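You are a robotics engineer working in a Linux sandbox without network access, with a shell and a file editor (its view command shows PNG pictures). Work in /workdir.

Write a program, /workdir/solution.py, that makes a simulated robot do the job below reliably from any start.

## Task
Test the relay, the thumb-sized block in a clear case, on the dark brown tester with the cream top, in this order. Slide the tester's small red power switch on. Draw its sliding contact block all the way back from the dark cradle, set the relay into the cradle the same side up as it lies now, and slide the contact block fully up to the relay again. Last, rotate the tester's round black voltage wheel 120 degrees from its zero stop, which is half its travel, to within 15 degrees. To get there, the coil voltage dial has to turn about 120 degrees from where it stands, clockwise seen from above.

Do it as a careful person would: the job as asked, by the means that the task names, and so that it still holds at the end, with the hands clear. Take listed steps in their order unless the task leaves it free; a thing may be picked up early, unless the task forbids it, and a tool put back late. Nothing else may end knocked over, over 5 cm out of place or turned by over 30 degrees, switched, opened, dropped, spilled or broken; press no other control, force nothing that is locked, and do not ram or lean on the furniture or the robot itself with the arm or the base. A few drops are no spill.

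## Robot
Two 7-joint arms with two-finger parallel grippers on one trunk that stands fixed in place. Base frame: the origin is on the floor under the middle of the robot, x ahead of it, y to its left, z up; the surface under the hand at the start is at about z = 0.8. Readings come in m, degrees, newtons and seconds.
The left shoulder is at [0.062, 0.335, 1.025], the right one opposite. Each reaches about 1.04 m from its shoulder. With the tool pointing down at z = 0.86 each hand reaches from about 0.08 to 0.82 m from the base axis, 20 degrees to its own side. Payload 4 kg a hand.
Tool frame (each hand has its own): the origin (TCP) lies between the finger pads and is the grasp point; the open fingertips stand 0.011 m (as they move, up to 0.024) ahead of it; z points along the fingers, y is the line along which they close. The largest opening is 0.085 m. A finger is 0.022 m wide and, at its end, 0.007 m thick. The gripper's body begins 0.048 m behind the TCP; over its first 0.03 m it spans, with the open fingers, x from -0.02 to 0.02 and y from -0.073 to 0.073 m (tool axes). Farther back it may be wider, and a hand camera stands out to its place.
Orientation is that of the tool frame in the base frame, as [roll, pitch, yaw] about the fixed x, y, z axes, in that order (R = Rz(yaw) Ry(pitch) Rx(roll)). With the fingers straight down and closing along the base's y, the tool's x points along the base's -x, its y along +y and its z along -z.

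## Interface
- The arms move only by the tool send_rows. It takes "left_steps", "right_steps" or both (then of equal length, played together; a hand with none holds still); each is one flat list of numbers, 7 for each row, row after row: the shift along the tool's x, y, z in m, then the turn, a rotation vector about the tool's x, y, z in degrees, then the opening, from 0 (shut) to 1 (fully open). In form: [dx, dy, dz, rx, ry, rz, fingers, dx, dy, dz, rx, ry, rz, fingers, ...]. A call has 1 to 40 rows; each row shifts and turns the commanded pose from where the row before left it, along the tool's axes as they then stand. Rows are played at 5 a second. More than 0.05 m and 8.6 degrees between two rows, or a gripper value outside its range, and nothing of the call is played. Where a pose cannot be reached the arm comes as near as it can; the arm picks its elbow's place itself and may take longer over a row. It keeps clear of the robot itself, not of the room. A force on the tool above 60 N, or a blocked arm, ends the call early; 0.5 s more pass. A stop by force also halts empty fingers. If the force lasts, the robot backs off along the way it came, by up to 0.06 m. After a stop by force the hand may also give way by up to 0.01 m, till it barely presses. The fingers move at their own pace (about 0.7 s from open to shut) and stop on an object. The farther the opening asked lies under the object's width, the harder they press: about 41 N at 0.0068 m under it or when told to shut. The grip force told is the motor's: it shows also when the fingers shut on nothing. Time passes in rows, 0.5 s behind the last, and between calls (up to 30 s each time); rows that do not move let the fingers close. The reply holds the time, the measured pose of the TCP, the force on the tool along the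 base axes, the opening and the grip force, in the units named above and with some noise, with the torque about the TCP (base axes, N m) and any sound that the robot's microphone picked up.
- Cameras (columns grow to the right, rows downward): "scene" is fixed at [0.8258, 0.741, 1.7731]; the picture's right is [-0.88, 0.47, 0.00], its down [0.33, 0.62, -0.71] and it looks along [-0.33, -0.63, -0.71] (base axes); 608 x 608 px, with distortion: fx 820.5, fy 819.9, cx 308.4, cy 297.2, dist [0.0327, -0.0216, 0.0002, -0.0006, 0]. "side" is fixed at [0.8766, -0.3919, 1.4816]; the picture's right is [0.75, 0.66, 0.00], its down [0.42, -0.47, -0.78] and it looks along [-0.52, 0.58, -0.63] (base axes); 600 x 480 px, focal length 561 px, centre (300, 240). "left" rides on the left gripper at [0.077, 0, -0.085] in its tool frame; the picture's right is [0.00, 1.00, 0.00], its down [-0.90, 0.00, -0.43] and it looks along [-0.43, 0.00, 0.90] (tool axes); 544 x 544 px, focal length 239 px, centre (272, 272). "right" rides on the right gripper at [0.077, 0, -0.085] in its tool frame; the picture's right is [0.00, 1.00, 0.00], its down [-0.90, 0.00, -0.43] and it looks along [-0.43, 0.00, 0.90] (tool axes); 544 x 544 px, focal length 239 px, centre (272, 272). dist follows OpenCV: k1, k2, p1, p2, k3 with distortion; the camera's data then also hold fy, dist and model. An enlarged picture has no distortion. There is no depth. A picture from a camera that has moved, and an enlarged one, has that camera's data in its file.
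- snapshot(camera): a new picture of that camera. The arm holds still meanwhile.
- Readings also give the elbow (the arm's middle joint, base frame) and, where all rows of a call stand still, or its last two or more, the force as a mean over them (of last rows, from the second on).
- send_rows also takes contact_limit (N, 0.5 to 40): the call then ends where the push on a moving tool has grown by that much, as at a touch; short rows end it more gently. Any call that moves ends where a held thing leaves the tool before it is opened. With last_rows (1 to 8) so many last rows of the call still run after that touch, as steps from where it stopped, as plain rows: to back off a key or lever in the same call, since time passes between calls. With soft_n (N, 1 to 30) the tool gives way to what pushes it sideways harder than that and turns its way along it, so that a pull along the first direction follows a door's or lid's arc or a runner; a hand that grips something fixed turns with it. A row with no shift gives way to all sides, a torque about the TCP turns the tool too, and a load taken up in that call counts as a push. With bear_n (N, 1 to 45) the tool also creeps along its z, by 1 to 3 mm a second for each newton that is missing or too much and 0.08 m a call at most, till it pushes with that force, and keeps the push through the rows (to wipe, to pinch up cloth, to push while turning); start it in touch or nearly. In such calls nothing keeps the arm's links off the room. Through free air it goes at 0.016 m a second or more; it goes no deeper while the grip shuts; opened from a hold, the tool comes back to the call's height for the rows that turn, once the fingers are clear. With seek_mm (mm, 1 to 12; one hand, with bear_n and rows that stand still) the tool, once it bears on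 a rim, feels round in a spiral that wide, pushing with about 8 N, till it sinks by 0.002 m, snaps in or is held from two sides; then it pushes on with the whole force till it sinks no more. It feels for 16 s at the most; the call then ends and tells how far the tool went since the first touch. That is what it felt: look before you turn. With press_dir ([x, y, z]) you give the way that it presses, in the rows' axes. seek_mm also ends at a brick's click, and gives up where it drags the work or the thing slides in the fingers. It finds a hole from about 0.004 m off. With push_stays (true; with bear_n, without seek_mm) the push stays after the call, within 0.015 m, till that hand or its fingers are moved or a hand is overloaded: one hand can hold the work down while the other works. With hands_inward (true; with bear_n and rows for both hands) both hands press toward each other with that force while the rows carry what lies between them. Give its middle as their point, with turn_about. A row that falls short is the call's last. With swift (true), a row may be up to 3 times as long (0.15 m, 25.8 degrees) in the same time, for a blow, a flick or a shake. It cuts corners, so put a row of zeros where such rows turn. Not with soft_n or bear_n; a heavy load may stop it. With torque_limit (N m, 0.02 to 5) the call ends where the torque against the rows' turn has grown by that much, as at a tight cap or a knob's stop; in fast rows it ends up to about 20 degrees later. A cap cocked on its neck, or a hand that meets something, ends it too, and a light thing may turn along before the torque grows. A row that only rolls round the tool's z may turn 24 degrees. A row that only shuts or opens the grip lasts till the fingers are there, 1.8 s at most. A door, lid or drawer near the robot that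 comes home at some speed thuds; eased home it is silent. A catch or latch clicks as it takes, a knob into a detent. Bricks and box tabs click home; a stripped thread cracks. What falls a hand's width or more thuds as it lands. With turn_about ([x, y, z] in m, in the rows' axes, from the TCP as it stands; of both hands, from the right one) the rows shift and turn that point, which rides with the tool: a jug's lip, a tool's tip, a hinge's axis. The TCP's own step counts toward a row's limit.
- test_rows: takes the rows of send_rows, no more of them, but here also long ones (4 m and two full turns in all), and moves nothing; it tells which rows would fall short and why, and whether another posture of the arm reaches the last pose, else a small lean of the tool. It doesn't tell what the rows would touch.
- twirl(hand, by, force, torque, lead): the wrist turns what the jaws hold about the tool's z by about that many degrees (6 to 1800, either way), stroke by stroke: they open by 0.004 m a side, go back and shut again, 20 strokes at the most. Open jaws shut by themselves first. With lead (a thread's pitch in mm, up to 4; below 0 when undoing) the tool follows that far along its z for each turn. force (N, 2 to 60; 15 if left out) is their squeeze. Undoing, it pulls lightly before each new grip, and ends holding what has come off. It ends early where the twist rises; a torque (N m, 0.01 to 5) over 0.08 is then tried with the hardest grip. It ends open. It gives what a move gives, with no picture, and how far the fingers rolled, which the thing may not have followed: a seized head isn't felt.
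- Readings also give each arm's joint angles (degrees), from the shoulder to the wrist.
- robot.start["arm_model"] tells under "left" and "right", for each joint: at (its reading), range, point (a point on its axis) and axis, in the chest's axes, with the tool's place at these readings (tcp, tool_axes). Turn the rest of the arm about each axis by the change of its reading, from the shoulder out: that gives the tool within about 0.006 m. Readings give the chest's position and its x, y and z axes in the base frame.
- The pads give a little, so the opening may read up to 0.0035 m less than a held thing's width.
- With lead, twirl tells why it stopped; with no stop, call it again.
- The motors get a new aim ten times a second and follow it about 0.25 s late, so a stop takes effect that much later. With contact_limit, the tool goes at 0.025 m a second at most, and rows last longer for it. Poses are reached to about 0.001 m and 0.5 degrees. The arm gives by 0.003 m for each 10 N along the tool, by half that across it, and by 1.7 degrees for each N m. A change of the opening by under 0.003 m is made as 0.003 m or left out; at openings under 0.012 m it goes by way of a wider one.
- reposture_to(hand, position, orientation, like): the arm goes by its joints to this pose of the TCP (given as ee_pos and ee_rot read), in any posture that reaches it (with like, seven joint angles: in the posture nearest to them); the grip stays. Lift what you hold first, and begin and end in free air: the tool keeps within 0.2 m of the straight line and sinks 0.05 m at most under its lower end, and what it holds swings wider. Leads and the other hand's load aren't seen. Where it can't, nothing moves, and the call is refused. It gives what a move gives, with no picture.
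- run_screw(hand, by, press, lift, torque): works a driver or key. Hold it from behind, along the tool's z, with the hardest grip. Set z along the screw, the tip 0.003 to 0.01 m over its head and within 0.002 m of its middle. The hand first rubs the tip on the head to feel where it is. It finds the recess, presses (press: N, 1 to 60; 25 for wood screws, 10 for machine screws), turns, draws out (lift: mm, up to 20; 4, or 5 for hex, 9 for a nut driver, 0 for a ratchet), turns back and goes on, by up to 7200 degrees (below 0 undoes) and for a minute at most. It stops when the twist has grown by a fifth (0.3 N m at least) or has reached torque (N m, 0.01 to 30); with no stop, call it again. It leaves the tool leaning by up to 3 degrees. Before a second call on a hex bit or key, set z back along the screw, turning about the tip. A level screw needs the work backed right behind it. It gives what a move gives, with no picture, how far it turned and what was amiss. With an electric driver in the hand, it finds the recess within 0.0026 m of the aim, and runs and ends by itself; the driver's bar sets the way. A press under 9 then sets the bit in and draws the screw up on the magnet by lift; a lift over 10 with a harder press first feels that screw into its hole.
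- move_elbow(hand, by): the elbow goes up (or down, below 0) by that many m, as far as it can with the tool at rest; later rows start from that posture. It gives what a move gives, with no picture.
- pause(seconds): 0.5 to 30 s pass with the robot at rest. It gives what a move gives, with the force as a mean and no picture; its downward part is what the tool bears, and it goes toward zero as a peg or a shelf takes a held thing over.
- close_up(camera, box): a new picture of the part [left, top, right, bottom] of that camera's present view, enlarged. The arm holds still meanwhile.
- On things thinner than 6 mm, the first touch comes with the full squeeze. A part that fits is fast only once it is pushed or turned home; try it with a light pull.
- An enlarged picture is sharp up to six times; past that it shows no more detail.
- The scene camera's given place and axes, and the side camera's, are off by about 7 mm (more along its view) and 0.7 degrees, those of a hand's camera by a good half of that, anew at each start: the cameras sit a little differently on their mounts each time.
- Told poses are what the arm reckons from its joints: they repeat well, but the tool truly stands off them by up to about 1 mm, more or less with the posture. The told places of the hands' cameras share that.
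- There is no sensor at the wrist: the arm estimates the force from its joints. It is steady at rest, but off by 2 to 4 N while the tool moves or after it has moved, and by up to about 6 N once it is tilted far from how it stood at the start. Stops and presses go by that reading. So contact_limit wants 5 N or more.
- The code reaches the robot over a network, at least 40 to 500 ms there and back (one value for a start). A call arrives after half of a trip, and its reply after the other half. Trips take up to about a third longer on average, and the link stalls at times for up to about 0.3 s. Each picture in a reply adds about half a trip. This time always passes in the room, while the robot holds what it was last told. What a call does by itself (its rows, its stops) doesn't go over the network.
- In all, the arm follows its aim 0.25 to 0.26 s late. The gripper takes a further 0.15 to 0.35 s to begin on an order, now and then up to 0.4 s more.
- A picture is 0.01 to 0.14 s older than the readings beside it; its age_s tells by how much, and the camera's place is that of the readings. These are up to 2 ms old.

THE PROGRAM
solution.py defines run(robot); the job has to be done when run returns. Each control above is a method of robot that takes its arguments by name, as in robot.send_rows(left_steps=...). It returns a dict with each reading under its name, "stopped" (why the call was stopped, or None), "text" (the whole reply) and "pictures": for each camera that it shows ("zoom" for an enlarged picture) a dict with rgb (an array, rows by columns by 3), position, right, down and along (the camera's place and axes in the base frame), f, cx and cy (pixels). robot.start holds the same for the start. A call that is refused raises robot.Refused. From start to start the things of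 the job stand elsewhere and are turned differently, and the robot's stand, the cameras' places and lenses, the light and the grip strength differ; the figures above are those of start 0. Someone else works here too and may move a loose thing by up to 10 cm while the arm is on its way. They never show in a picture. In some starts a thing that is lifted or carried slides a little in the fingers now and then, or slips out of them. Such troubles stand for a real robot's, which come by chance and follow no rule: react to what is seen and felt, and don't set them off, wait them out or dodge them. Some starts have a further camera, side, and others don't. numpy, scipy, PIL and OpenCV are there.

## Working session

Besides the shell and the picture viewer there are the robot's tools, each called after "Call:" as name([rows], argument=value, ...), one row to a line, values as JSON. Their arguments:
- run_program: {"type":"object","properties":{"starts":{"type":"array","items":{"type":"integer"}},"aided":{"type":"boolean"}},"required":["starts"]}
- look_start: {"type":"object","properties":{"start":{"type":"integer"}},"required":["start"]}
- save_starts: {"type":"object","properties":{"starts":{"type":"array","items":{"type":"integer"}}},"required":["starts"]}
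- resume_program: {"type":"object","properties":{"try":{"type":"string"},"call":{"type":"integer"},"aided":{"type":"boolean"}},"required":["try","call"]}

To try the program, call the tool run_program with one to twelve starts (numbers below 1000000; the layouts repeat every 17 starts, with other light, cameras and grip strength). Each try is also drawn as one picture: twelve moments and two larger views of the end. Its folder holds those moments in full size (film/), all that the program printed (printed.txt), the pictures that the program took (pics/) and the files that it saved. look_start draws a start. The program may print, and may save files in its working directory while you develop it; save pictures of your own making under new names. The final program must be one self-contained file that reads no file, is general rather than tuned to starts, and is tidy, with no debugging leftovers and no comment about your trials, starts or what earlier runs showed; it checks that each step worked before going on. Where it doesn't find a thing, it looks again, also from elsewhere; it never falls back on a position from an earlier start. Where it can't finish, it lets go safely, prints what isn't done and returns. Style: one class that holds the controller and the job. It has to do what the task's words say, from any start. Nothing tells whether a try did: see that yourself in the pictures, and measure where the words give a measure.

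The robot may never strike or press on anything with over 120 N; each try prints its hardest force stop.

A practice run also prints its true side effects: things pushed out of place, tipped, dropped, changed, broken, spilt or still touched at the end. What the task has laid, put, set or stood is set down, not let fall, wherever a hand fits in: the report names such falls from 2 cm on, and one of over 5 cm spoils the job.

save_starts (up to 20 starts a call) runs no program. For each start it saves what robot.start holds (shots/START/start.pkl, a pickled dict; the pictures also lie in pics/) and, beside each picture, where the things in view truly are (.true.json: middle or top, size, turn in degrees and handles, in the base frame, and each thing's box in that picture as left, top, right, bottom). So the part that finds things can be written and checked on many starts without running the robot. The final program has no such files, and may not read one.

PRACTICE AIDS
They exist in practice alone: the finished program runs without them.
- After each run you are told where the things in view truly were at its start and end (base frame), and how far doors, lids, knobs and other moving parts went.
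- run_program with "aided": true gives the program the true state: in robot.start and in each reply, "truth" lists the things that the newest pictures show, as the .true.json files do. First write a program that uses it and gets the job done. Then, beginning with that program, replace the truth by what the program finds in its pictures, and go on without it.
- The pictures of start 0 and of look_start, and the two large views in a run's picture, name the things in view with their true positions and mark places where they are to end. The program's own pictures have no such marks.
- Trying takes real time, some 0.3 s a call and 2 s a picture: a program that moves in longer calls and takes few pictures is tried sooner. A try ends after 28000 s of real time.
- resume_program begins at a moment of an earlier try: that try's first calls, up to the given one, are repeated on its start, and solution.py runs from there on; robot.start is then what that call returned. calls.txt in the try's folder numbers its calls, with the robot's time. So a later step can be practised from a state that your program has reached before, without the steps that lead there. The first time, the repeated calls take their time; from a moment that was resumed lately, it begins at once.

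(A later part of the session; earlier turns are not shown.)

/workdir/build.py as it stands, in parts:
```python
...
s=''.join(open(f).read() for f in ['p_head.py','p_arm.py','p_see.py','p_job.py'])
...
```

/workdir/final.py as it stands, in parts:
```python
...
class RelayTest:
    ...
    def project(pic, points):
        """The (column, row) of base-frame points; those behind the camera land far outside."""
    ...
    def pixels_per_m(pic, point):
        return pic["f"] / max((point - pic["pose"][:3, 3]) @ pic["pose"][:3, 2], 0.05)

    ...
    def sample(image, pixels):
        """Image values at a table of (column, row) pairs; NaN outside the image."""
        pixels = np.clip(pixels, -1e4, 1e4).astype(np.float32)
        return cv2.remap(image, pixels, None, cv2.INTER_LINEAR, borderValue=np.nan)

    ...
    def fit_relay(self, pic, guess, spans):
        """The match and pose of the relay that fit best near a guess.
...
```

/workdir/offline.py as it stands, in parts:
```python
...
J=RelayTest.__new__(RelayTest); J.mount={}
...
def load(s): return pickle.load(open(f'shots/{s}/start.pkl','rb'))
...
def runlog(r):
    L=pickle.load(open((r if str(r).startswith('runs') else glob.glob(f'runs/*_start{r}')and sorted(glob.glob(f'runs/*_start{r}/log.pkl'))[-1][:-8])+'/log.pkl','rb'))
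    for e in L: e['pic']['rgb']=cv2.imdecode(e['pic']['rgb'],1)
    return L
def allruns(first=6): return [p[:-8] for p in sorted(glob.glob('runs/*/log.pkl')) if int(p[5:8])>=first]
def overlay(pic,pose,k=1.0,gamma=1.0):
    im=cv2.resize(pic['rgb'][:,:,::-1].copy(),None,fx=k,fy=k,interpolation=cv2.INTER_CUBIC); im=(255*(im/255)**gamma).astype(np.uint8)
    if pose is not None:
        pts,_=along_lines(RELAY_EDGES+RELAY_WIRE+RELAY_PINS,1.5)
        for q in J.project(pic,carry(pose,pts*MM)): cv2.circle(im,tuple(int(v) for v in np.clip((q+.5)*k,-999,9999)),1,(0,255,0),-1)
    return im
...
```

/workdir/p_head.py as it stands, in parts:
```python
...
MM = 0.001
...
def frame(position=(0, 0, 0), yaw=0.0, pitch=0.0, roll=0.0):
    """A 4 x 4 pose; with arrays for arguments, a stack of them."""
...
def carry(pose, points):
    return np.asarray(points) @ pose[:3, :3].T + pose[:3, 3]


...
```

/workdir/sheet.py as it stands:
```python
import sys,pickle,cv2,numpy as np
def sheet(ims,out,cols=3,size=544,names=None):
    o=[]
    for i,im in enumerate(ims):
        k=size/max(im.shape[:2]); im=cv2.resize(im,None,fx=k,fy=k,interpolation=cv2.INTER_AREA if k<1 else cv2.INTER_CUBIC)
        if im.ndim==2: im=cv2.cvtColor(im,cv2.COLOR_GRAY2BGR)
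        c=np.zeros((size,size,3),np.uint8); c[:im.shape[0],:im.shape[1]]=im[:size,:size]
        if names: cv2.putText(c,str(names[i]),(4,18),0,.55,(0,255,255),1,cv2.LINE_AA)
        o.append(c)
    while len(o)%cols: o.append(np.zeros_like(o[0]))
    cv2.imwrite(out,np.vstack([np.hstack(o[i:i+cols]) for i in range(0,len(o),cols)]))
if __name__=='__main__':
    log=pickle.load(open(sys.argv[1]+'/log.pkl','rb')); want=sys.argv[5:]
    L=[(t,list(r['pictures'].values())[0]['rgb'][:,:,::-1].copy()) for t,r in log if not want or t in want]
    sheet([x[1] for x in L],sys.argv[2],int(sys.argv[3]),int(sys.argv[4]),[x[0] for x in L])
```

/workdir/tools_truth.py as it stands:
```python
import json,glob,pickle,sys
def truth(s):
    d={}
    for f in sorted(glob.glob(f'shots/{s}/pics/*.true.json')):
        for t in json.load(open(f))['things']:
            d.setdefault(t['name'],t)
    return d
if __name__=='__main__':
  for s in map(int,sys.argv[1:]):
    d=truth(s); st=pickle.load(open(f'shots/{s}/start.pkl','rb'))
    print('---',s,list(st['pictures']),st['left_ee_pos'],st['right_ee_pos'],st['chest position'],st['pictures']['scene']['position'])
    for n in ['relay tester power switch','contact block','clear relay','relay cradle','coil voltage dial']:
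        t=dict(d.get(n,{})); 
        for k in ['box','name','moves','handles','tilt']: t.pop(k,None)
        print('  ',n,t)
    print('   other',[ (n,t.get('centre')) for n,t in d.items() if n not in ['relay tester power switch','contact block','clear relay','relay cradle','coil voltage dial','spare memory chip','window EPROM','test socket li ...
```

```bash
cd /workdir && grep -v "^ *move\|fit_panel" runs/009_start4/trace.txt | cut -c1-220 | head -60; ls runs/009_start4 runs/009_start4/*
```

```text
slider_position (pic1, [605.7 90.7 838.0 y0.3 p-0.0], power switch)  -> 5e-05  | TRUE 0.0 
untwist_left_arm ()  -> None  | t16 [399.8 280.1 1100.2 y45.0 p-0.1] F[-1.0, -1.9, 0.1] w0.0852 g0 el[0.1  0.34 1.44] q[-14   6 -25  91   2  84 124]  
fit_mount ()  -> True  | [599.9 79.9 838.5 y0.2 p-0.0] mount [ 76.8232  -5.81   -88.2143] cpu0.2
survey (180.3)  -> None  
 slider_position (pic6, [599.9 79.9 838.5 y0.3 p-0.0], power switch)  -> -5.204e-18  | TRUE 0.0 
 survey (180.3)  -> None  
 slider_position (pic7, [599.9 79.9 838.5 y0.3 p-0.0], power switch)  -> 0.0119  | TRUE 0.012 
slide (power switch, 0.012)  -> None  
 slider_position (pic7, [599.9 79.9 838.5 y0.3 p-0.0], contact block)  -> 0.01965  | TRUE 0.0195 
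 survey (90.33)  -> None  
 slider_position (pic8, [599.6 79.8 838.5 y0.3 p-0.0], contact block)  -> -0.00015  | TRUE -0.0 
slide (contact block, 0)  -> None  
  relay_blobs (pic9, [0.48   0.     0.8005], 0.4)  -> ([0.284  0.12   0.8005], [ 0.642  -0.208   0.8005], [ 0.758  -0.062   0.8005])  
  fit_relay (pic10, [284.0 120.0 800.5 y-0.0 p-0.0], (12, 12, 0, 180, 0))  -> (0.7892482, [281.6 111.0 800.5 y-117.0 p-0.0])  | TRUE ([0.28, 0.101, 0.81], 243.0, 0) cpu0.3
 search_relay ()  -> [281.6 111.0 800.5 y-117.0 p-0.0]  
 fit_relay (pic11, [281.6 111.0 800.5 y-117.0 p0.0], (12, 12, 0, 180, 0))  -> (0.5559386, [279.4 101.9 800.5 y-116.2 p-0.0])  | TRUE ([0.28, 0.101, 0.81], 243.0, 0) cpu0.3
 fit_relay (pic12, [279.4 101.9 800.5 y-116.2 p0.0], (12, 12, 0, 180, 0))  -> (0.594201, [279.3 101.8 800.5 y-117.0 p-0.0])  | TRUE ([0.28, 0.101, 0.81], 243.0, 0) cpu0.3
approach_relay ()  -> None  
 grip (0.0184)  -> 0.0264  | t86 [281.0 104.6 829.8 y63.1 p-0.1] F[-0.9, -1.6, 0.0] w0.0264 g36 el[0.21 0.25 1.41] q[ 30  24 -20 128  16  30  55]  
grasp_relay ()  -> True  
 set_elbow (1.4)  -> None  | t92 [450.9 130.1 850.3 y63.0 p-0.1] F[0.0, -1.5, -2.8] w0.0264 g36 el[0.28 0.28 1.38] q[ 13  33 -21 104  16  46  76]  
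  fit_relay (pic13, [454.7 129.0 820.5 y0.3 p-0.1], (9, 1.3, 6.5, 0, 20))  -> (0.45786992, [455.1 128.7 821.1 y0.3 p0.4])  | TRUE ([0.455, 0.129, 0.831], 0.0, 0) cpu0.2
 check_hold ()  -> True  | held [-3.6 0.5 -28.7 y179.9 p0.6] 
  fit_relay (pic14, [587.8 127.4 848.8 y0.2 p0.4], (9, 1.3, 6.5, 0, 20))  -> (0.41621414, [587.7 127.4 848.8 y0.2 p0.4])  | TRUE ([0.588, 0.128, 0.858], 0.0, 0) cpu0.1
 check_hold ()  -> True  | held [-3.5 0.5 -28.7 y179.9 p0.6] 
carry_relay ()  -> True  
 grip (0.0364)  -> 0.036  | t107 [585.1 128.4 870.9 y-179.7 p0.2] F[-0.9, -1.6, -0.9] w0.0360 g0 el[0.32 0.2  1.33] q[ 28  43  13  76 -10  62 -14]  
release ()  -> None  
survey ()  -> None  
 fit_relay (pic16, [588.0 127.9 841.5 y0.3 p-0.0], (12, 12, 0, 180, 0))  -> (0.27884242, [584.2 128.5 841.5 y-177.5 p-0.0])  | TRUE ([0.589, 0.128, 0.851], 0.0, 0) cpu0.3
relay_is_seated ()  -> False  
  relay_blobs (pic17, [0.48   0.     0.8005], 0.4)  -> ([ 0.642  -0.208   0.8005], [ 0.77   -0.116   0.8005], [ 0.762  -0.064   0.8005])  
  fit_relay (pic18, [642.0 -208.0 800.5 y-0.0 p-0.0], (12, 12, 0, 180, 0))  -> (0.16615088, [652.5 -198.2 800.5 y-180.0 p-0.0])  | TRUE ([0.589, 0.128, 0.851], 0.0, 0) cpu0.3
  fit_relay (pic19, [770.0 -116.0 800.5 y-0.0 p-0.0], (12, 12, 0, 180, 0))  -> (0.11128029, [757.9 -119.0 800.5 y-69.2 p-0.0])  | TRUE ([0.589, 0.128, 0.851], 0.0, 0) cpu0.3
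  fit_relay (pic20, [762.0 -64.0 800.5 y-0.0 p-0.0], (12, 12, 0, 180, 0))  -> (0.20208356, [754.2 -75.6 800.5 y90.0 p-0.0])  | TRUE ([0.589, 0.128, 0.851], 0.0, 0) cpu0.3
  relay_blobs (pic21, [0.48   0.     0.8005], 0.4)  -> ([0.424  0.382  0.8005], [ 0.21   -0.198   0.8005], [0.512  0.388  0.8005])  
  fit_relay (pic22, [424.0 382.0 800.5 y-0.0 p-0.0], (12, 12, 0, 180, 0))  -> (0.17447922, [429.3 389.0 800.5 y-148.0 p-0.0])  | TRUE ([0.589, 0.128, 0.851], 0.0, 0) cpu0.3
  fit_relay (pic23, [210.0 -198.0 800.5 y-0.0 p-0.0], (12, 12, 0, 180, 0))  -> (0.072672, [221.1 -209.8 800.5 y-89.5 p-0.0])  | TRUE ([0.589, 0.128, 0.851], 0.0, 0) cpu0.3
  fit_relay (pic24, [512.0 388.0 800.5 y-0.0 p-0.0], (12, 12, 0, 180, 0))  -> (0.10089095, [516.7 387.5 800.5 y-155.0 p-0.0])  | TRUE ([0.589, 0.128, 0.851], 0.0, 0) cpu0.3
  relay_blobs (pic25, [0.48   0.     0.8005], 0.4)  -> ([ 0.786  -0.046   0.8005], [ 0.518  -0.05    0.8005], [ 0.57   -0.05    0.8005])  
  fit_relay (pic26, [786.0 -46.0 800.5 y-0.0 p-0.0], (12, 12, 0, 180, 0))  -> (0.16299143, [785.2 -34.6 800.5 y-24.5 p-0.0])  | TRUE ([0.589, 0.128, 0.851], 0.0, 0) cpu0.3
  fit_relay (pic27, [518.0 -50.0 800.5 y-0.0 p-0.0], (12, 12, 0, 180, 0))  -> (0.18443173, [522.2 -54.5 800.5 y-0.8 p-0.0])  | TRUE ([0.589, 0.128, 0.851], 0.0, 0) cpu0.3
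  fit_relay (pic28, [570.0 -50.0 800.5 y-0.0 p-0.0], (12, 12, 0, 180, 0))  -> (0.26504794, [574.8 -54.3 800.5 y-180.0 p-0.0])  | TRUE ([0.589, 0.128, 0.851], 0.0, 0) cpu0.3
  relay_blobs (pic29, [0.48   0.     0.8005], 0.4)  -> ([ 0.19   -0.4     0.8005], [0.876  0.27   0.8005], [ 0.198  -0.064   0.8005])  
  fit_relay (pic30, [190.0 -400.0 800.5 y-0.0 p-0.0], (12, 12, 0, 180, 0))  -> (0.15635827, [190.5 -396.8 800.5 y-180.0 p-0.0])  | TRUE ([0.589, 0.128, 0.851], 0.0, 0) cpu0.3
  fit_relay (pic31, [876.0 270.0 800.5 y-0.0 p-0.0], (12, 12, 0, 180, 0))  -> (0.021377863, [876.1 266.1 800.5 y-3.5 p-0.0])  | TRUE ([0.589, 0.128, 0.851], 0.0, 0) cpu0.3
  fit_relay (pic32, [198.0 -64.0 800.5 y-0.0 p-0.0], (12, 12, 0, 180, 0))  -> (0.14934006, [198.7 -74.2 800.5 y90.0 p-0.0])  | TRUE ([0.589, 0.128, 0.851], 0.0, 0) cpu0.3
  set_elbow (1.4)  -> None  | t128 [598.7 109.5 952.3 y90.4 p0.1] F[-1.5, -1.5, -1.5] w0.0852 g0 el[0.33 0.25 1.34] q[18 42 -9 63  6 76 63]  
  survey (180)  -> None  
  relay_blobs (pic34, [0.48   0.     0.8005], 0.4)  -> ([ 0.642  -0.208   0.8005], [ 0.762  -0.064   0.8005], [ 0.77   -0.116   0.8005])  
  fit_relay (pic35, [642.0 -208.0 800.5 y-0.0 p-0.0], (12, 12, 0, 180, 0))  -> (0.16683482, [652.3 -197.3 800.5 y-178.0 p-0.0])  | TRUE ([0.589, 0.128, 0.851], 0.0, 0) cpu0.3
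  fit_relay (pic36, [762.0 -64.0 800.5 y-0.0 p-0.0], (12, 12, 0, 180, 0))  -> (0.2031932, [754.2 -75.4 800.5 y90.0 p-0.0])  | TRUE ([0.589, 0.128, 0.851], 0.0, 0) cpu0.3
  fit_relay (pic37, [770.0 -116.0 800.5 y-0.0 p-0.0], (12, 12, 0, 180, 0))  -> (0.11082776, [757.9 -118.8 800.5 y-70.0 p-0.0])  | TRUE ([0.589, 0.128, 0.851], 0.0, 0) cpu0.3
  relay_blobs (pic38, [0.48   0.     0.8005], 0.4)  -> ([0.312  0.384  0.8005], [ 0.21   -0.198   0.8005], [0.418  0.388  0.8005])  
  fit_relay (pic39, [312.0 384.0 800.5 y-0.0 p-0.0], (12, 12, 0, 180, 0))  -> (0.17050497, [324.2 374.2 800.5 y-53.5 p-0.0])  | TRUE ([0.589, 0.128, 0.851], 0.0, 0) cpu0.3
  fit_relay (pic40, [210.0 -198.0 800.5 y-0.0 p-0.0], (12, 12, 0, 180, 0))  -> (0.07190334, [221.1 -209.8 800.5 y-89.5 p-0.0])  | TRUE ([0.589, 0.128, 0.851], 0.0, 0) cpu0.3
  fit_relay (pic41, [418.0 388.0 800.5 y-0.0 p-0.0], (12, 12, 0, 180, 0))  -> (0.11374489, [407.5 399.7 800.5 y33.8 p-0.0])  | TRUE ([0.589, 0.128, 0.851], 0.0, 0) cpu0.3
  relay_blobs (pic42, [0.48   0.     0.8005], 0.4)  -> ([ 0.208  -0.342   0.8005], [ 0.462  -0.06    0.8005], [ 0.422  -0.096   0.8005])  
  fit_relay (pic43, [208.0 -342.0 800.5 y-0.0 p-0.0], (12, 12, 0, 180, 0))  -> (0.08529353, [212.2 -353.1 800.5 y44.0 p-0.0])  | TRUE ([0.589, 0.128, 0.851], 0.0, 0) cpu0.3
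  fit_relay (pic44, [462.0 -60.0 800.5 y-0.0 p-0.0], (12, 12, 0, 180, 0))  -> (0.15897018, [467.7 -69.6 800.5 y37.2 p-0.0])  | TRUE ([0.589, 0.128, 0.851], 0.0, 0) cpu0.3
runs/009_start4/calls.txt
runs/009_start4/film.png
runs/009_start4/log.pkl
runs/009_start4/printed.txt
runs/009_start4/solution.py
runs/009_start4/trace.txt

runs/009_start4:
calls.txt
film
film.png
log.pkl
pics
printed.txt
solution.py
trace.txt

runs/009_start4/film:
00_0s.png
01_16s.png
02_29s.png
03_47s.png
04_64s.png
05_76s.png
06_97s.png
07_109s.png
08_131s.png
09_148s.png
10_157s.png
11_182s.png

runs/009_start4/pics:
000_left.json
000_left.png
000_right.json
000_right.png
000_scene.json
000_scene.png
000_side.json
000_side.png
001_scene.json
001_scene.png
002_zoom.json
002_zoom.png
010_zoom.json
010_zoom.png
013_zoom.json
013_zoom.png
016_zoom.json
016_zoom.png
019_zoom.json
019_zoom.png
021_zoom.json
021_zoom.png
031_zoom.json
031_zoom.png
042_zoom.json
042_zoom.png
043_scene.json
043_scene.png
044_zoom.json
044_zoom.png
049_zoom.json
049_zoom.png
051_zoom.json
051_zoom.png
063_zoom.json
063_zoom.png
066_zoom.json
066_zoom.png
074_zoom.json
074_zoom.png
075_zoom.json
075_zoom.png
076_scene.json
076_scene.png
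077_zoom.json
077_zoom.png
078_zoom.json
078_zoom.png
079_zoom.json
079_zoom.png
080_side.json
080_side.png
081_zoom.json
081_zoom.png
082_zoom.json
082_zoom.png
083_zoom.json
083_zoom.png
084_left.json
084_left.png
085_zoom.json
085_zoom.png
087_zoom.json
087_zoom.png
088_zoom.json
088_zoom.png
089_right.json
089_right.png
090_zoom.json
090_zoom.png
091_zoom.json
091_zoom.png
092_zoom.json
092_zoom.png
096_zoom.json
096_zoom.png
097_scene.json
097_scene.png
098_zoom.json
098_zoom.png
099_zoom.json
099_zoom.png
100_zoom.json
100_zoom.png
101_side.json
101_side.png
102_zoom.json
102_zoom.png
103_zoom.json
103_zoom.png
104_zoom.json
104_zoom.png
105_left.json
105_left.png
106_zoom.json
106_zoom.png
107_zoom.json
107_zoom.png
109_zoom.json
109_zoom.png
110_right.json
110_right.png
111_zoom.json
111_zoom.png
112_zoom.json
112_zoom.png
113_zoom.json
113_zoom.png
117_zoom.json
117_zoom.png
118_scene.json
118_scene.png
119_zoom.json
119_zoom.png
120_zoom.json
120_zoom.png
121_zoom.json
121_zoom.png
122_side.json
122_side.png
123_zoom.json
123_zoom.png
124_zoom.json
124_zoom.png
125_zoom.json
125_zoom.png
126_left.json
126_left.png
127_zoom.json
127_zoom.png
128_zoom.json
128_zoom.png
129_zoom.json
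129_zoom.png
131_right.json
131_right.png
132_zoom.json
132_zoom.png
133_zoom.json
133_zoom.png
134_zoom.json
134_zoom.png
137_zoom.json
137_zoom.png
138_scene.json
138_scene.png
139_zoom.json
139_zoom.png
140_zoom.json
140_zoom.png
141_zoom.json
141_zoom.png
142_side.json
142_side.png
143_zoom.json
143_zoom.png
144_zoom.json
144_zoom.png
145_zoom.json
145_zoom.png
146_left.json
146_left.png
147_zoom.json
147_zoom.png
148_zoom.json
148_zoom.png
149_zoom.json
149_zoom.png
150_right.json
150_right.png
152_zoom.json
152_zoom.png
153_zoom.json
153_zoom.png
154_zoom.json
154_zoom.png
```

```bash
cd /workdir && cut -c1-250 runs/009_start15/trace.txt | sed -n '/approach_relay/,$p' | head -50
```

```text
approach_relay ()  -> None  
 move ([0.3875 0.0423 0.854 ], 146.2) {'rest': '4'} -> True  | t71 [387.7 42.6 853.8 y146.2 p0.1] F[1.6, -0.5, -0.1] w0.0444 g0 el[ 0.1  -0.07  1.14] q[ 87  73 101 106 -71  95  56]  
 move ([0.3875 0.0423 0.83  ]) {'step': '0.004', 'contact_limit': '8'} -> True  | t74 [387.9 42.1 829.4 y146.2 p0.1] F[0.5, 0.0, 0.6] w0.0444 g0 el[ 0.1  -0.08  1.12] q[ 87  76  99 107 -73  94  56]  
 grip (0.0184)  -> 0.0266  | t76 [388.0 42.0 829.8 y146.2 p0.1] F[0.2, -1.1, 0.5] w0.0266 g30 el[ 0.1  -0.08  1.12] q[ 87  76  99 107 -73  94  56]  
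grasp_relay ()  -> True  
 move ([0.388  0.0421 0.8498], 146.2)  -> True  | t77 [387.5 42.2 850.2 y146.2 p0.1] F[0.4, -1.4, 1.7] w0.0263 g29 el[ 0.1  -0.07  1.14] q[ 87  73 100 106 -71  95  56]  
 move ([0.388  0.0421 0.8498], 146.2)  -> True  | t79 [387.6 42.3 850.1 y146.2 p-0.0] F[0.8, -1.6, 1.9] w0.0263 g28 el[ 0.1  -0.07  1.14] q[ 87  73 100 106 -71  95  56]  
 move ([0.4175 0.0858 0.8499], 146.2)  -> True  | t80 [417.6 85.8 850.2 y146.2 p-0.2] F[0.4, -2.7, 0.6] w0.0263 g28 el[ 0.14 -0.06  1.14] q[ 80  73 100 107 -71  94  63]  
 move ([0.447  0.1294 0.8498], 146.2)  -> True  | t82 [447.4 128.7 850.0 y146.0 p-0.4] F[-0.2, -3.9, 3.7] w0.0263 g29 el[ 0.19 -0.05  1.15] q[ 73  72  99 107 -70  93  70]  
 set_elbow (1.4)  -> None  | t86 [447.3 129.0 849.1 y146.2 p-0.1] F[0.3, 1.2, -0.7] w0.0263 g28 el[0.24 0.2  1.38] q[ 37  31  15 105 -11  45  17]  
 move ([0.4472 0.1292 0.8499], 180.2)  -> True  | t88 [446.9 129.0 849.4 y-179.9 p-0.0] F[1.1, -0.7, 1.4] w0.0263 g28 el[0.23 0.18 1.38] q[ 44  32  24 106 -17  46 -11]  
  fit_relay (pic12, [449.9 128.9 820.0 y0.2 p-0.1], (9, 1.3, 6.5, 0, 20))  -> (0.35827097, [455.3 127.4 815.1 y0.2 p4.2])  | TRUE ([0.462, 0.129, 0.814], 0.0, 15) cpu0.1
 check_hold ()  -> True  | held [-8.4 1.6 -34.3 y-179.9 p4.2] 
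 move ([0.4471 0.1291 0.8842]) {'step': '0.015', 'rest': '0'} -> True  | t90 [447.4 129.2 884.0 y-180.0 p-0.0] F[1.4, -0.9, -0.5] w0.0263 g29 el[0.21 0.19 1.39] q[ 44  29  25 103 -15  51 -13]  
 move ([0.5796 0.1297 0.8842], 180.2) {'rest': '3'} -> True  | t92 [580.5 130.3 886.6 y-179.7 p0.4] F[-1.2, 0.9, 3.5] w0.0263 g29 el[0.3  0.18 1.33] q[ 33  43  23  76 -17  65  -8]  
  fit_relay (pic13, [588.6 128.8 852.3 y0.4 p4.6], (9, 1.3, 6.5, 0, 20))  -> (0.26003784, [585.3 130.7 858.4 y0.4 p-15.4])  | TRUE ([0.558, 0.13, 0.858], 0.0, 131) cpu0.2
 check_hold ()  -> False  | held [-8.4 1.6 -34.3 y-179.9 p4.2] 
carry_relay ()  -> False  
 move ([0.5803 0.1303 0.8832]) {'step': '0.01'} -> True  | t94 [581.4 130.3 885.5 y-179.8 p-0.1] F[0.6, 0.0, 6.4] w0.0263 g28 el[0.3  0.18 1.33] q[ 33  42  23  77 -17  64  -8]  
 move ([0.5803 0.1303 0.8732]) {'step': '0.0015', 'contact_limit': '6'} -> False  | t96 [582.2 130.3 874.9 y-179.7 p-0.1] F[0.2, 0.0, -0.5] w0.0263 g29 el[0.31 0.18 1.33] q[ 33  43  23  77 -17  63  -8] stopped in row 10 (left hand): the force on the 
 grip (0.0364)  -> 0.0363  | t98 [582.2 130.3 874.9 y-179.7 p-0.1] F[0.4, -0.2, -0.4] w0.0363 g0 el[0.31 0.18 1.33] q[ 33  43  23  77 -17  63  -8]  
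release ()  -> None  
 move ([0.5822 0.1303 0.9134]) {'step': '0.015', 'rest': '0'} -> True  | t100 [582.1 130.4 914.3 y-179.7 p-0.3] F[1.4, -0.8, -0.9] w0.0851 g0 el[0.29 0.18 1.34] q[ 33  41  23  74 -16  68 -10]  
 set_elbow (1.4)  -> None  | t101 [582.1 130.4 914.1 y-179.7 p-0.2] F[-0.2, -0.5, -0.3] w0.0851 g0 el[0.3  0.2  1.35] q[ 30  40  17  74 -12  67 -12]  
 move ([0.5871 0.1288 0.9137], 180.3)  -> True  | t103 [587.3 128.8 914.1 y-179.7 p-0.2] F[-0.4, -1.4, -1.3] w0.0851 g0 el[0.3  0.2  1.34] q[ 30  41  17  73 -12  68 -12]  
 fit_relay (pic14, [590.6 128.8 841.4 y0.3 p-0.0], (12, 12, 0, 180, 0))  -> (0.23006378, [588.3 128.5 841.4 y-1.9 p-0.0])  | TRUE ([0.553, 0.129, 0.852], 0.0, 161) cpu0.3
 relay_blobs (pic15, [0.5872 0.1288 0.8004], 0.2)  -> ([0.4052 0.2168 0.8004], [0.4532 0.2088 0.8004], [ 0.4592 -0.0152  0.8004])  
 fit_relay (pic16, [405.2 216.8 800.4 y-0.0 p-0.0], (12, 12, 0, 180, 0))  -> (0.16827996, [401.9 228.3 800.4 y-115.0 p-0.0])  | TRUE ([0.553, 0.129, 0.852], 0.0, 161) cpu0.3
 fit_relay (pic17, [453.2 208.8 800.4 y-0.0 p-0.0], (12, 12, 0, 180, 0))  -> (0.1697663, [455.1 204.2 800.4 y-114.2 p-0.0])  | TRUE ([0.553, 0.129, 0.852], 0.0, 161) cpu0.3
 fit_relay (pic18, [459.2 -15.2 800.4 y-0.0 p-0.0], (12, 12, 0, 180, 0))  -> (0.17333739, [449.8 -22.8 800.4 y130.0 p-0.0])  | TRUE ([0.553, 0.129, 0.852], 0.0, 161) cpu0.3
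  relay_blobs (pic19, [0.48   0.     0.8004], 0.4)  -> ([0.756  0.132  0.8004], [ 0.184  -0.062   0.8004], [0.808  0.384  0.8004])  
  fit_relay (pic20, [756.0 132.0 800.4 y-0.0 p-0.0], (12, 12, 0, 180, 0))  -> (0.18552385, [747.3 136.9 800.4 y91.8 p-0.0])  | TRUE ([0.553, 0.129, 0.852], 0.0, 161) cpu0.3
  fit_relay (pic21, [184.0 -62.0 800.4 y-0.0 p-0.0], (12, 12, 0, 180, 0))  -> (0.059709784, [184.9 -51.9 800.4 y-88.0 p-0.0])  | TRUE ([0.553, 0.129, 0.852], 0.0, 161) cpu0.4
  fit_relay (pic22, [808.0 384.0 800.4 y-0.0 p-0.0], (12, 12, 0, 180, 0))  -> (0.02040764, [817.9 395.6 800.4 y-101.5 p-0.0])  | TRUE ([0.553, 0.129, 0.852], 0.0, 161) cpu0.4
  relay_blobs (pic23, [0.48   0.     0.8004], 0.4)  -> ([0.186  0.136  0.8004], [0.418  0.14   0.8004], [0.356  0.146  0.8004])  
  fit_relay (pic24, [186.0 136.0 800.4 y-0.0 p-0.0], (12, 12, 0, 180, 0))  -> (0.11198759, [196.6 124.6 800.4 y90.0 p-0.0])  | TRUE ([0.553, 0.129, 0.852], 0.0, 161) cpu0.3
  fit_relay (pic25, [418.0 140.0 800.4 y-0.0 p-0.0], (12, 12, 0, 180, 0))  -> (0.078838594, [428.6 140.9 800.4 y60.7 p-0.0])  | TRUE ([0.553, 0.129, 0.852], 0.0, 161) cpu0.3
  fit_relay (pic26, [356.0 146.0 800.4 y-0.0 p-0.0], (12, 12, 0, 180, 0))  -> (0.09078398, [351.6 149.1 800.4 y173.0 p-0.0])  | TRUE ([0.553, 0.129, 0.852], 0.0, 161) cpu0.3
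  relay_blobs (pic27, [0.48   0.     0.8004], 0.4)  -> ([0.41   0.396  0.8004], [ 0.52   -0.118   0.8004], [0.482  0.392  0.8004])  
  fit_relay (pic28, [410.0 396.0 800.4 y-0.0 p-0.0], (12, 12, 0, 180, 0))  -> (0.10021209, [416.7 389.5 800.4 y24.2 p-0.0])  | TRUE ([0.553, 0.129, 0.852], 0.0, 161) cpu0.3
  fit_relay (pic29, [520.0 -118.0 800.4 y-0.0 p-0.0], (12, 12, 0, 180, 0))  -> (0.20494643, [512.0 -121.6 800.4 y90.7 p-0.0])  | TRUE ([0.553, 0.129, 0.852], 0.0, 161) cpu0.4
  fit_relay (pic30, [482.0 392.0 800.4 y-0.0 p-0.0], (12, 12, 0, 180, 0))  -> (0.08503775, [492.9 381.8 800.4 y121.0 p-0.0])  | TRUE ([0.553, 0.129, 0.852], 0.0, 161) cpu0.3
  relay_blobs (pic31, [0.48   0.     0.8004], 0.4)  -> ([0.876  0.27   0.8004], [ 0.188  -0.4     0.8004], [ 0.238  -0.046   0.8004])  
  fit_relay (pic32, [876.0 270.0 800.4 y-0.0 p-0.0], (12, 12, 0, 180, 0))  -> (0.07872395, [865.8 270.6 800.4 y47.0 p-0.0])  | TRUE ([0.553, 0.129, 0.852], 0.0, 161) cpu0.3
  fit_relay (pic33, [188.0 -400.0 800.4 y-0.0 p-0.0], (12, 12, 0, 180, 0))  -> (0.1526426, [195.8 -407.3 800.4 y-90.0 p-0.0])  | TRUE ([0.553, 0.129, 0.852], 0.0, 161) cpu0.3
  fit_relay (pic34, [238.0 -46.0 800.4 y-0.0 p-0.0], (12, 12, 0, 180, 0))  -> (0.12901245, [226.6 -51.1 800.4 y0.8 p-0.0])  | TRUE ([0.553, 0.129, 0.852], 0.0, 161) cpu0.4
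  set_elbow (1.4)  -> None  | t116 [587.2 128.7 914.1 y-179.7 p-0.2] F[-0.5, -1.3, -1.4] w0.0851 g0 el[0.3  0.2  1.34] q[ 30  41  17  73 -12  68 -12]  
   move ([0.5697 0.0802 0.9534], 180) {'tilt': '0', 'rest': '3'} -> True  | t118 [569.4 80.4 953.6 y-179.8 p0.2] F[0.7, 0.2, 0.6] w0.0851 g0 el[0.28 0.18 1.35] q[ 34  40  17  67 -12  75 -18]  
   fit_panel (pic35, [599.7 80.2 838.4 y0.2 p-0.0])  -> ([599.5 80.5 838.4 y0.3 p-0.0], ., 0.9265)  cpu0.0
  survey (180)  -> None  
```

```bash
cd /workdir && python3 offline.py runs/009_start15 3 420 11 12 13 14 15 35 && cp v/s.png v/s15.png && python3 offline.py runs/009_start4 3 420 12 13 14 15 16 33; cat runs/009_start15/printed.txt; cat runs/009_start15/calls.txt | sed -n 44,75p | cut -c1-200
```

```text
Stopped: the relay isn't to be seen. Not done: setting the relay into the cradle, sliding the block up, turning the dial, the last check.
44 78.6 s send_rows
45 80.4 s send_rows
46 81.9 s send_rows
47 85.7 s move_elbow
48 87.8 s send_rows
49 88.0 s close_up
50 89.6 s send_rows
51 91.9 s send_rows
52 92.1 s close_up
53 93.7 s send_rows
54 96.5 s send_rows
55 98.4 s send_rows
56 100.2 s send_rows
57 101.4 s move_elbow
58 102.9 s send_rows
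59 103.1 s close_up
60 103.7 s snapshot
61 104.2 s close_up
62 104.8 s close_up
63 105.5 s close_up
64 106.1 s snapshot
65 106.5 s close_up
66 107.1 s close_up
67 107.8 s close_up
68 108.4 s snapshot
69 108.8 s close_up
70 109.4 s close_up
71 110.0 s close_up
72 110.6 s snapshot
73 110.9 s close_up
74 111.6 s close_up
75 112.2 s close_up
```

View /workdir/v/s15.png

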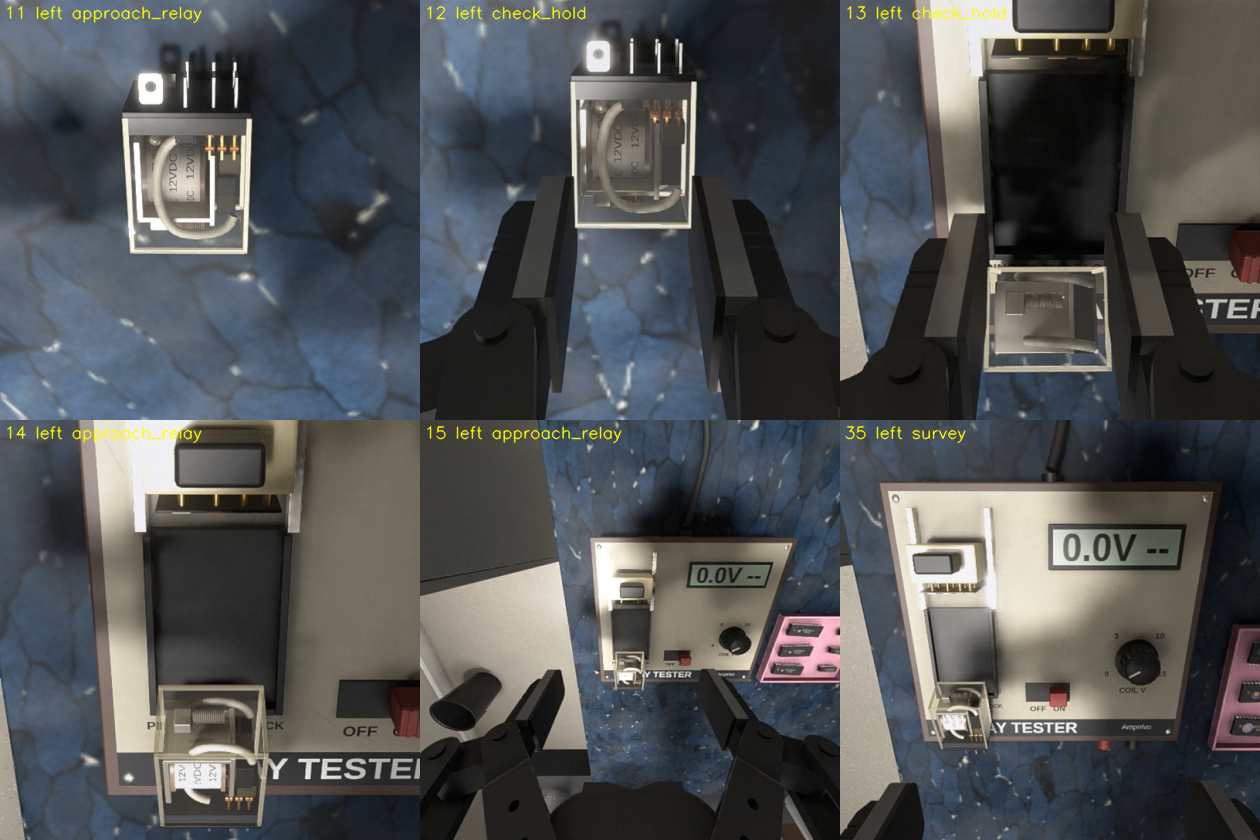

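View /workdir/v/s.png

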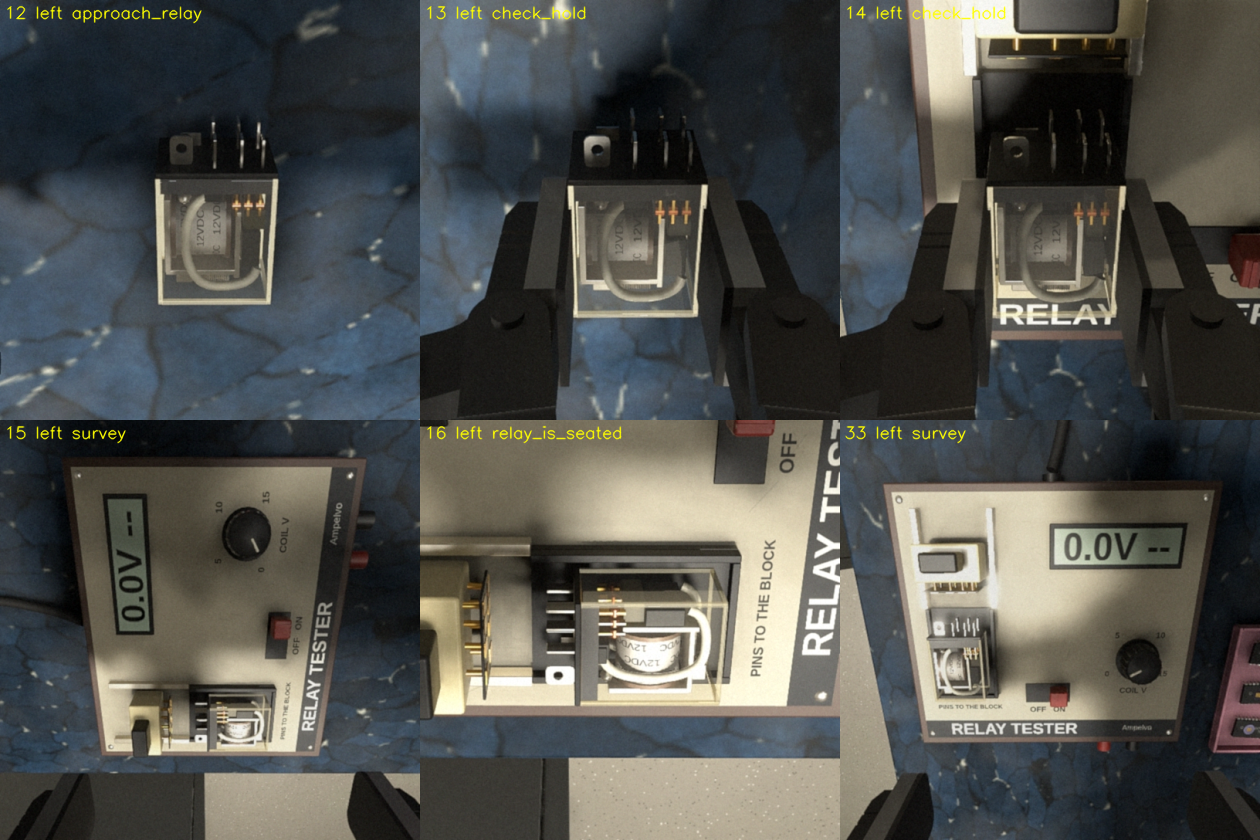

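```bash
cd /workdir && cat > t8.py <<'E'
from offline import *
rows=[]
for r in allruns():
    L=runlog(r)
    for i,e in enumerate(L):
        w=e['where'][-1] if e['where'] else ''
        c=e['truth'].get('clear relay')
        if e['cam']=='left' and c: rows.append((r,i,w,c['centre'],c['yaw'],c.get('tilt')))
import collections
print(collections.Counter(r[2] for r in rows)); print(len(allruns()))
L=runlog('runs/009_start15'); print(L[12]['truth']['clear relay'], L[12]['pic']['rgb'].shape, L[12]['pic']['f'])
ims=[]
for r,i in (('runs/009_start15',11),('runs/009_start4',16),('runs/009_start4',12)):
    e=runlog(r)[i]; c=e['truth']['clear relay']
    g=frame(np.array(c['centre'])-(0,0,.0105),c['yaw']+90)
    m,p=J.fit_relay(e['pic'],g,(2.5,2.5,0,5,0)); print(m,p[:3,3])
    im=overlay(e['pic'],p,2,0.7); q=(J.project(e['pic'],carry(p,(0,0,.01)))*2).astype(int); h=int(.028*J.pixels_per_m(e['pic'],p[:3,3])*2)
    ims.append(im[max(0,q[1]-h):q[1]+h,max(0,q[0]-h):q[0]+h])
sheet(ims,'v/s.png',3,560,['a','b','c'])
E
python3 t8.py
```

```text
Counter({'survey': 107, '': 72, 'approach_relay': 39, 'check_hold': 34, 'search_relay': 32, 'relay_is_seated': 31})
18
{'name': 'clear relay', 'centre': [0.462, 0.129, 0.814], 'size': [0.026, 0.04, 0.021], 'yaw': -90.0, 'tilt': 15, 'foot_top_z': [0.798, 0.829]} (544, 544, 3) 738.5
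0.48291048 [0.4   0.034 0.8  ]
0.4010205 [0.588 0.129 0.841]
0.56258297 [0.28  0.102 0.8  ]
```

View /workdir/v/s.png

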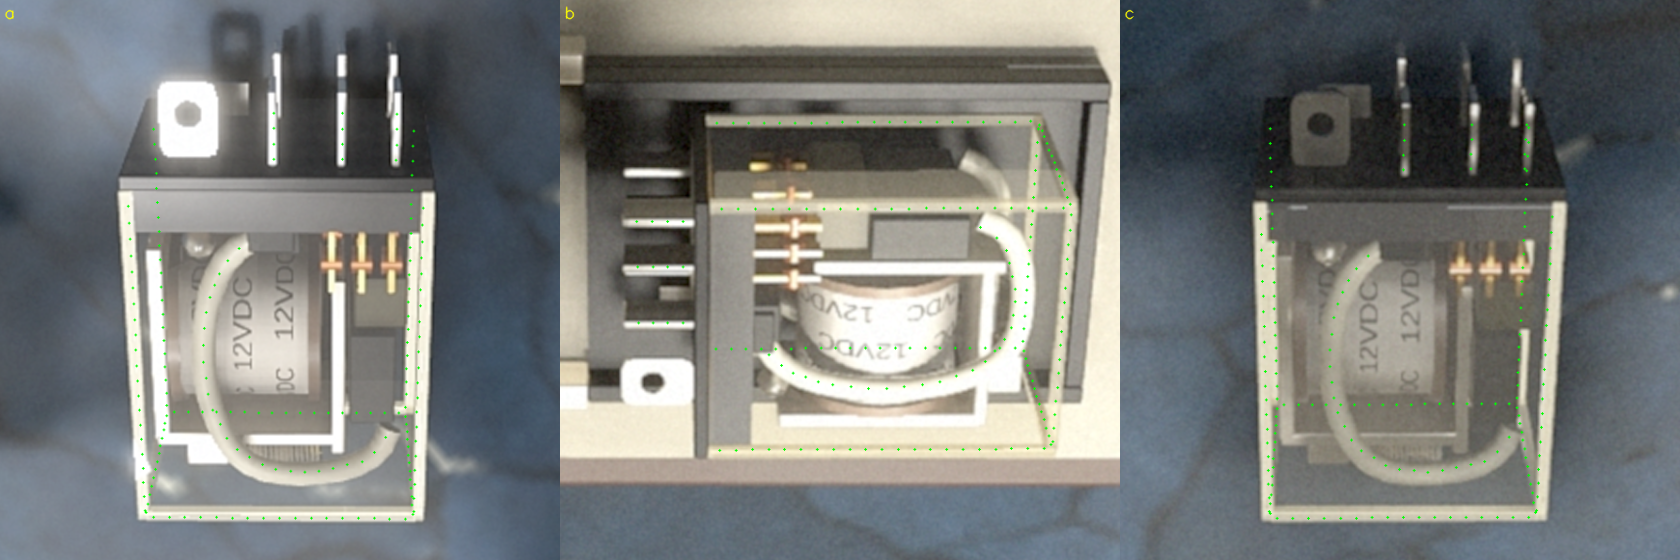

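```bash
cd /workdir && cat > ds.py <<'E'
from offline import *
D=[]
for r in allruns():
    L=runlog(r)
    for i,e in enumerate(L):
        w=e['where'][-1] if e['where'] else ''
        c=e['truth'].get('clear relay')
        if not w or not c or c.get('tilt',0)>2: continue
        if e['cam']!='left': continue
        g=frame(np.array(c['centre'])-(0,0,.0105),c['yaw']+90)
        q=J.project(e['pic'],carry(g,(0,0,.01))); k=J.pixels_per_m(e['pic'],g[:3,3])
        if q.min()<.02*k or q.max()>544-.02*k or k<1500: continue
        if w!='check_hold': g[2,3]=e['tester'][2,3]+(.003 if g[2,3]>.83 else -.038)
        m,p=J.fit_relay(e['pic'],g,(1.3,1.3,1.3 if w=='check_hold' else 0,1,0))
        kind='hand' if w=='check_hold' else ('bench' if g[2,3]<.82 else 'cradle' if w!='survey' else 'far')
        D.append(dict(run=r,i=i,kind=kind,pic=e['pic'],pose=p,m=m,k=k,e={a:b for a,b in e.items() if a!='pic'},off=(p[:3,3]-g[:3,3])*1000))
pickle.dump(D,open('ds.pkl','wb'))
for kind in ('bench','hand','cradle','far'):
    X=[d for d in D if d['kind']==kind]; print(kind,len(X),np.percentile([d['m'] for d in X],[0,10,50,100]),np.percentile([d['k'] for d in X],[0,50,100]),np.abs([d['off'] for d in X]).max(0))
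E
python3 ds.py
cat > t9.py <<'E'
from offline import *
D=pickle.load(open('ds.pkl','rb'))
D=[d for d in D if d['m']>.33 and d['k']>3000]
print(len(D))
# mean rectified slices at several heights
xs=np.arange(-24,24,.1); ys=np.arange(16,-16,-.1); X,Y=np.meshgrid(xs,ys); ims=[];labs=[]
for z in (21,19,17.5,16):
    acc=[]
    for d in D:
        P=carry(d['pose'],np.stack([X,Y,0*X+z],-1)*MM)
        im=np.log(d['pic']['rgb'].astype(np.float32)+10)
        s=J.sample(im,J.project(d['pic'],P)); s=s-np.nanmean(s[40:-40,60:-120],(0,1)); acc.append(s)
    a=np.nanmean(acc,0); im=np.clip(128+a*130,0,255).astype(np.uint8)[:,:,::-1].copy()
    im=cv2.resize(im,None,fx=1.6,fy=1.6)
    for x in range(-20,21,5): cv2.line(im,(int((x+24)*16),0),(int((x+24)*16),8),(0,255,0)); cv2.putText(im,str(x),(int((x+24)*16)-8,22),0,.4,(0,255,0))
    for y in range(-15,16,5): cv2.line(im,(0,int((16-y)*16)),(8,int((16-y)*16)),(0,255,0)); cv2.putText(im,str(y),(10,int((16-y)*16)+4),0,.4,(0,255,0))
    cv2.putText(im,'z%g'%z,(700,500),0,.6,(0,255,255)); ims.append(im)
cv2.imwrite('v/s.png',np.vstack([np.hstack(ims[:2]),np.hstack(ims[2:])]))
E
python3 t9.py
```

```text
bench 33 [0.414 0.491 0.593 0.758] [4915.548 5123.27  5799.185] [1.422 1.803 0.   ]
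hand 29 [0.354 0.439 0.653 0.732] [5571.874 5646.163 5804.553] [2.437 1.25  1.937]
cradle 31 [0.366 0.397 0.446 0.653] [5172.507 5215.739 5260.427] [1.259 1.438 0.   ]
far 50 [0.315 0.337 0.389 0.609] [2149.221 2178.562 2603.653] [2.063 1.438 0.   ]
93
```

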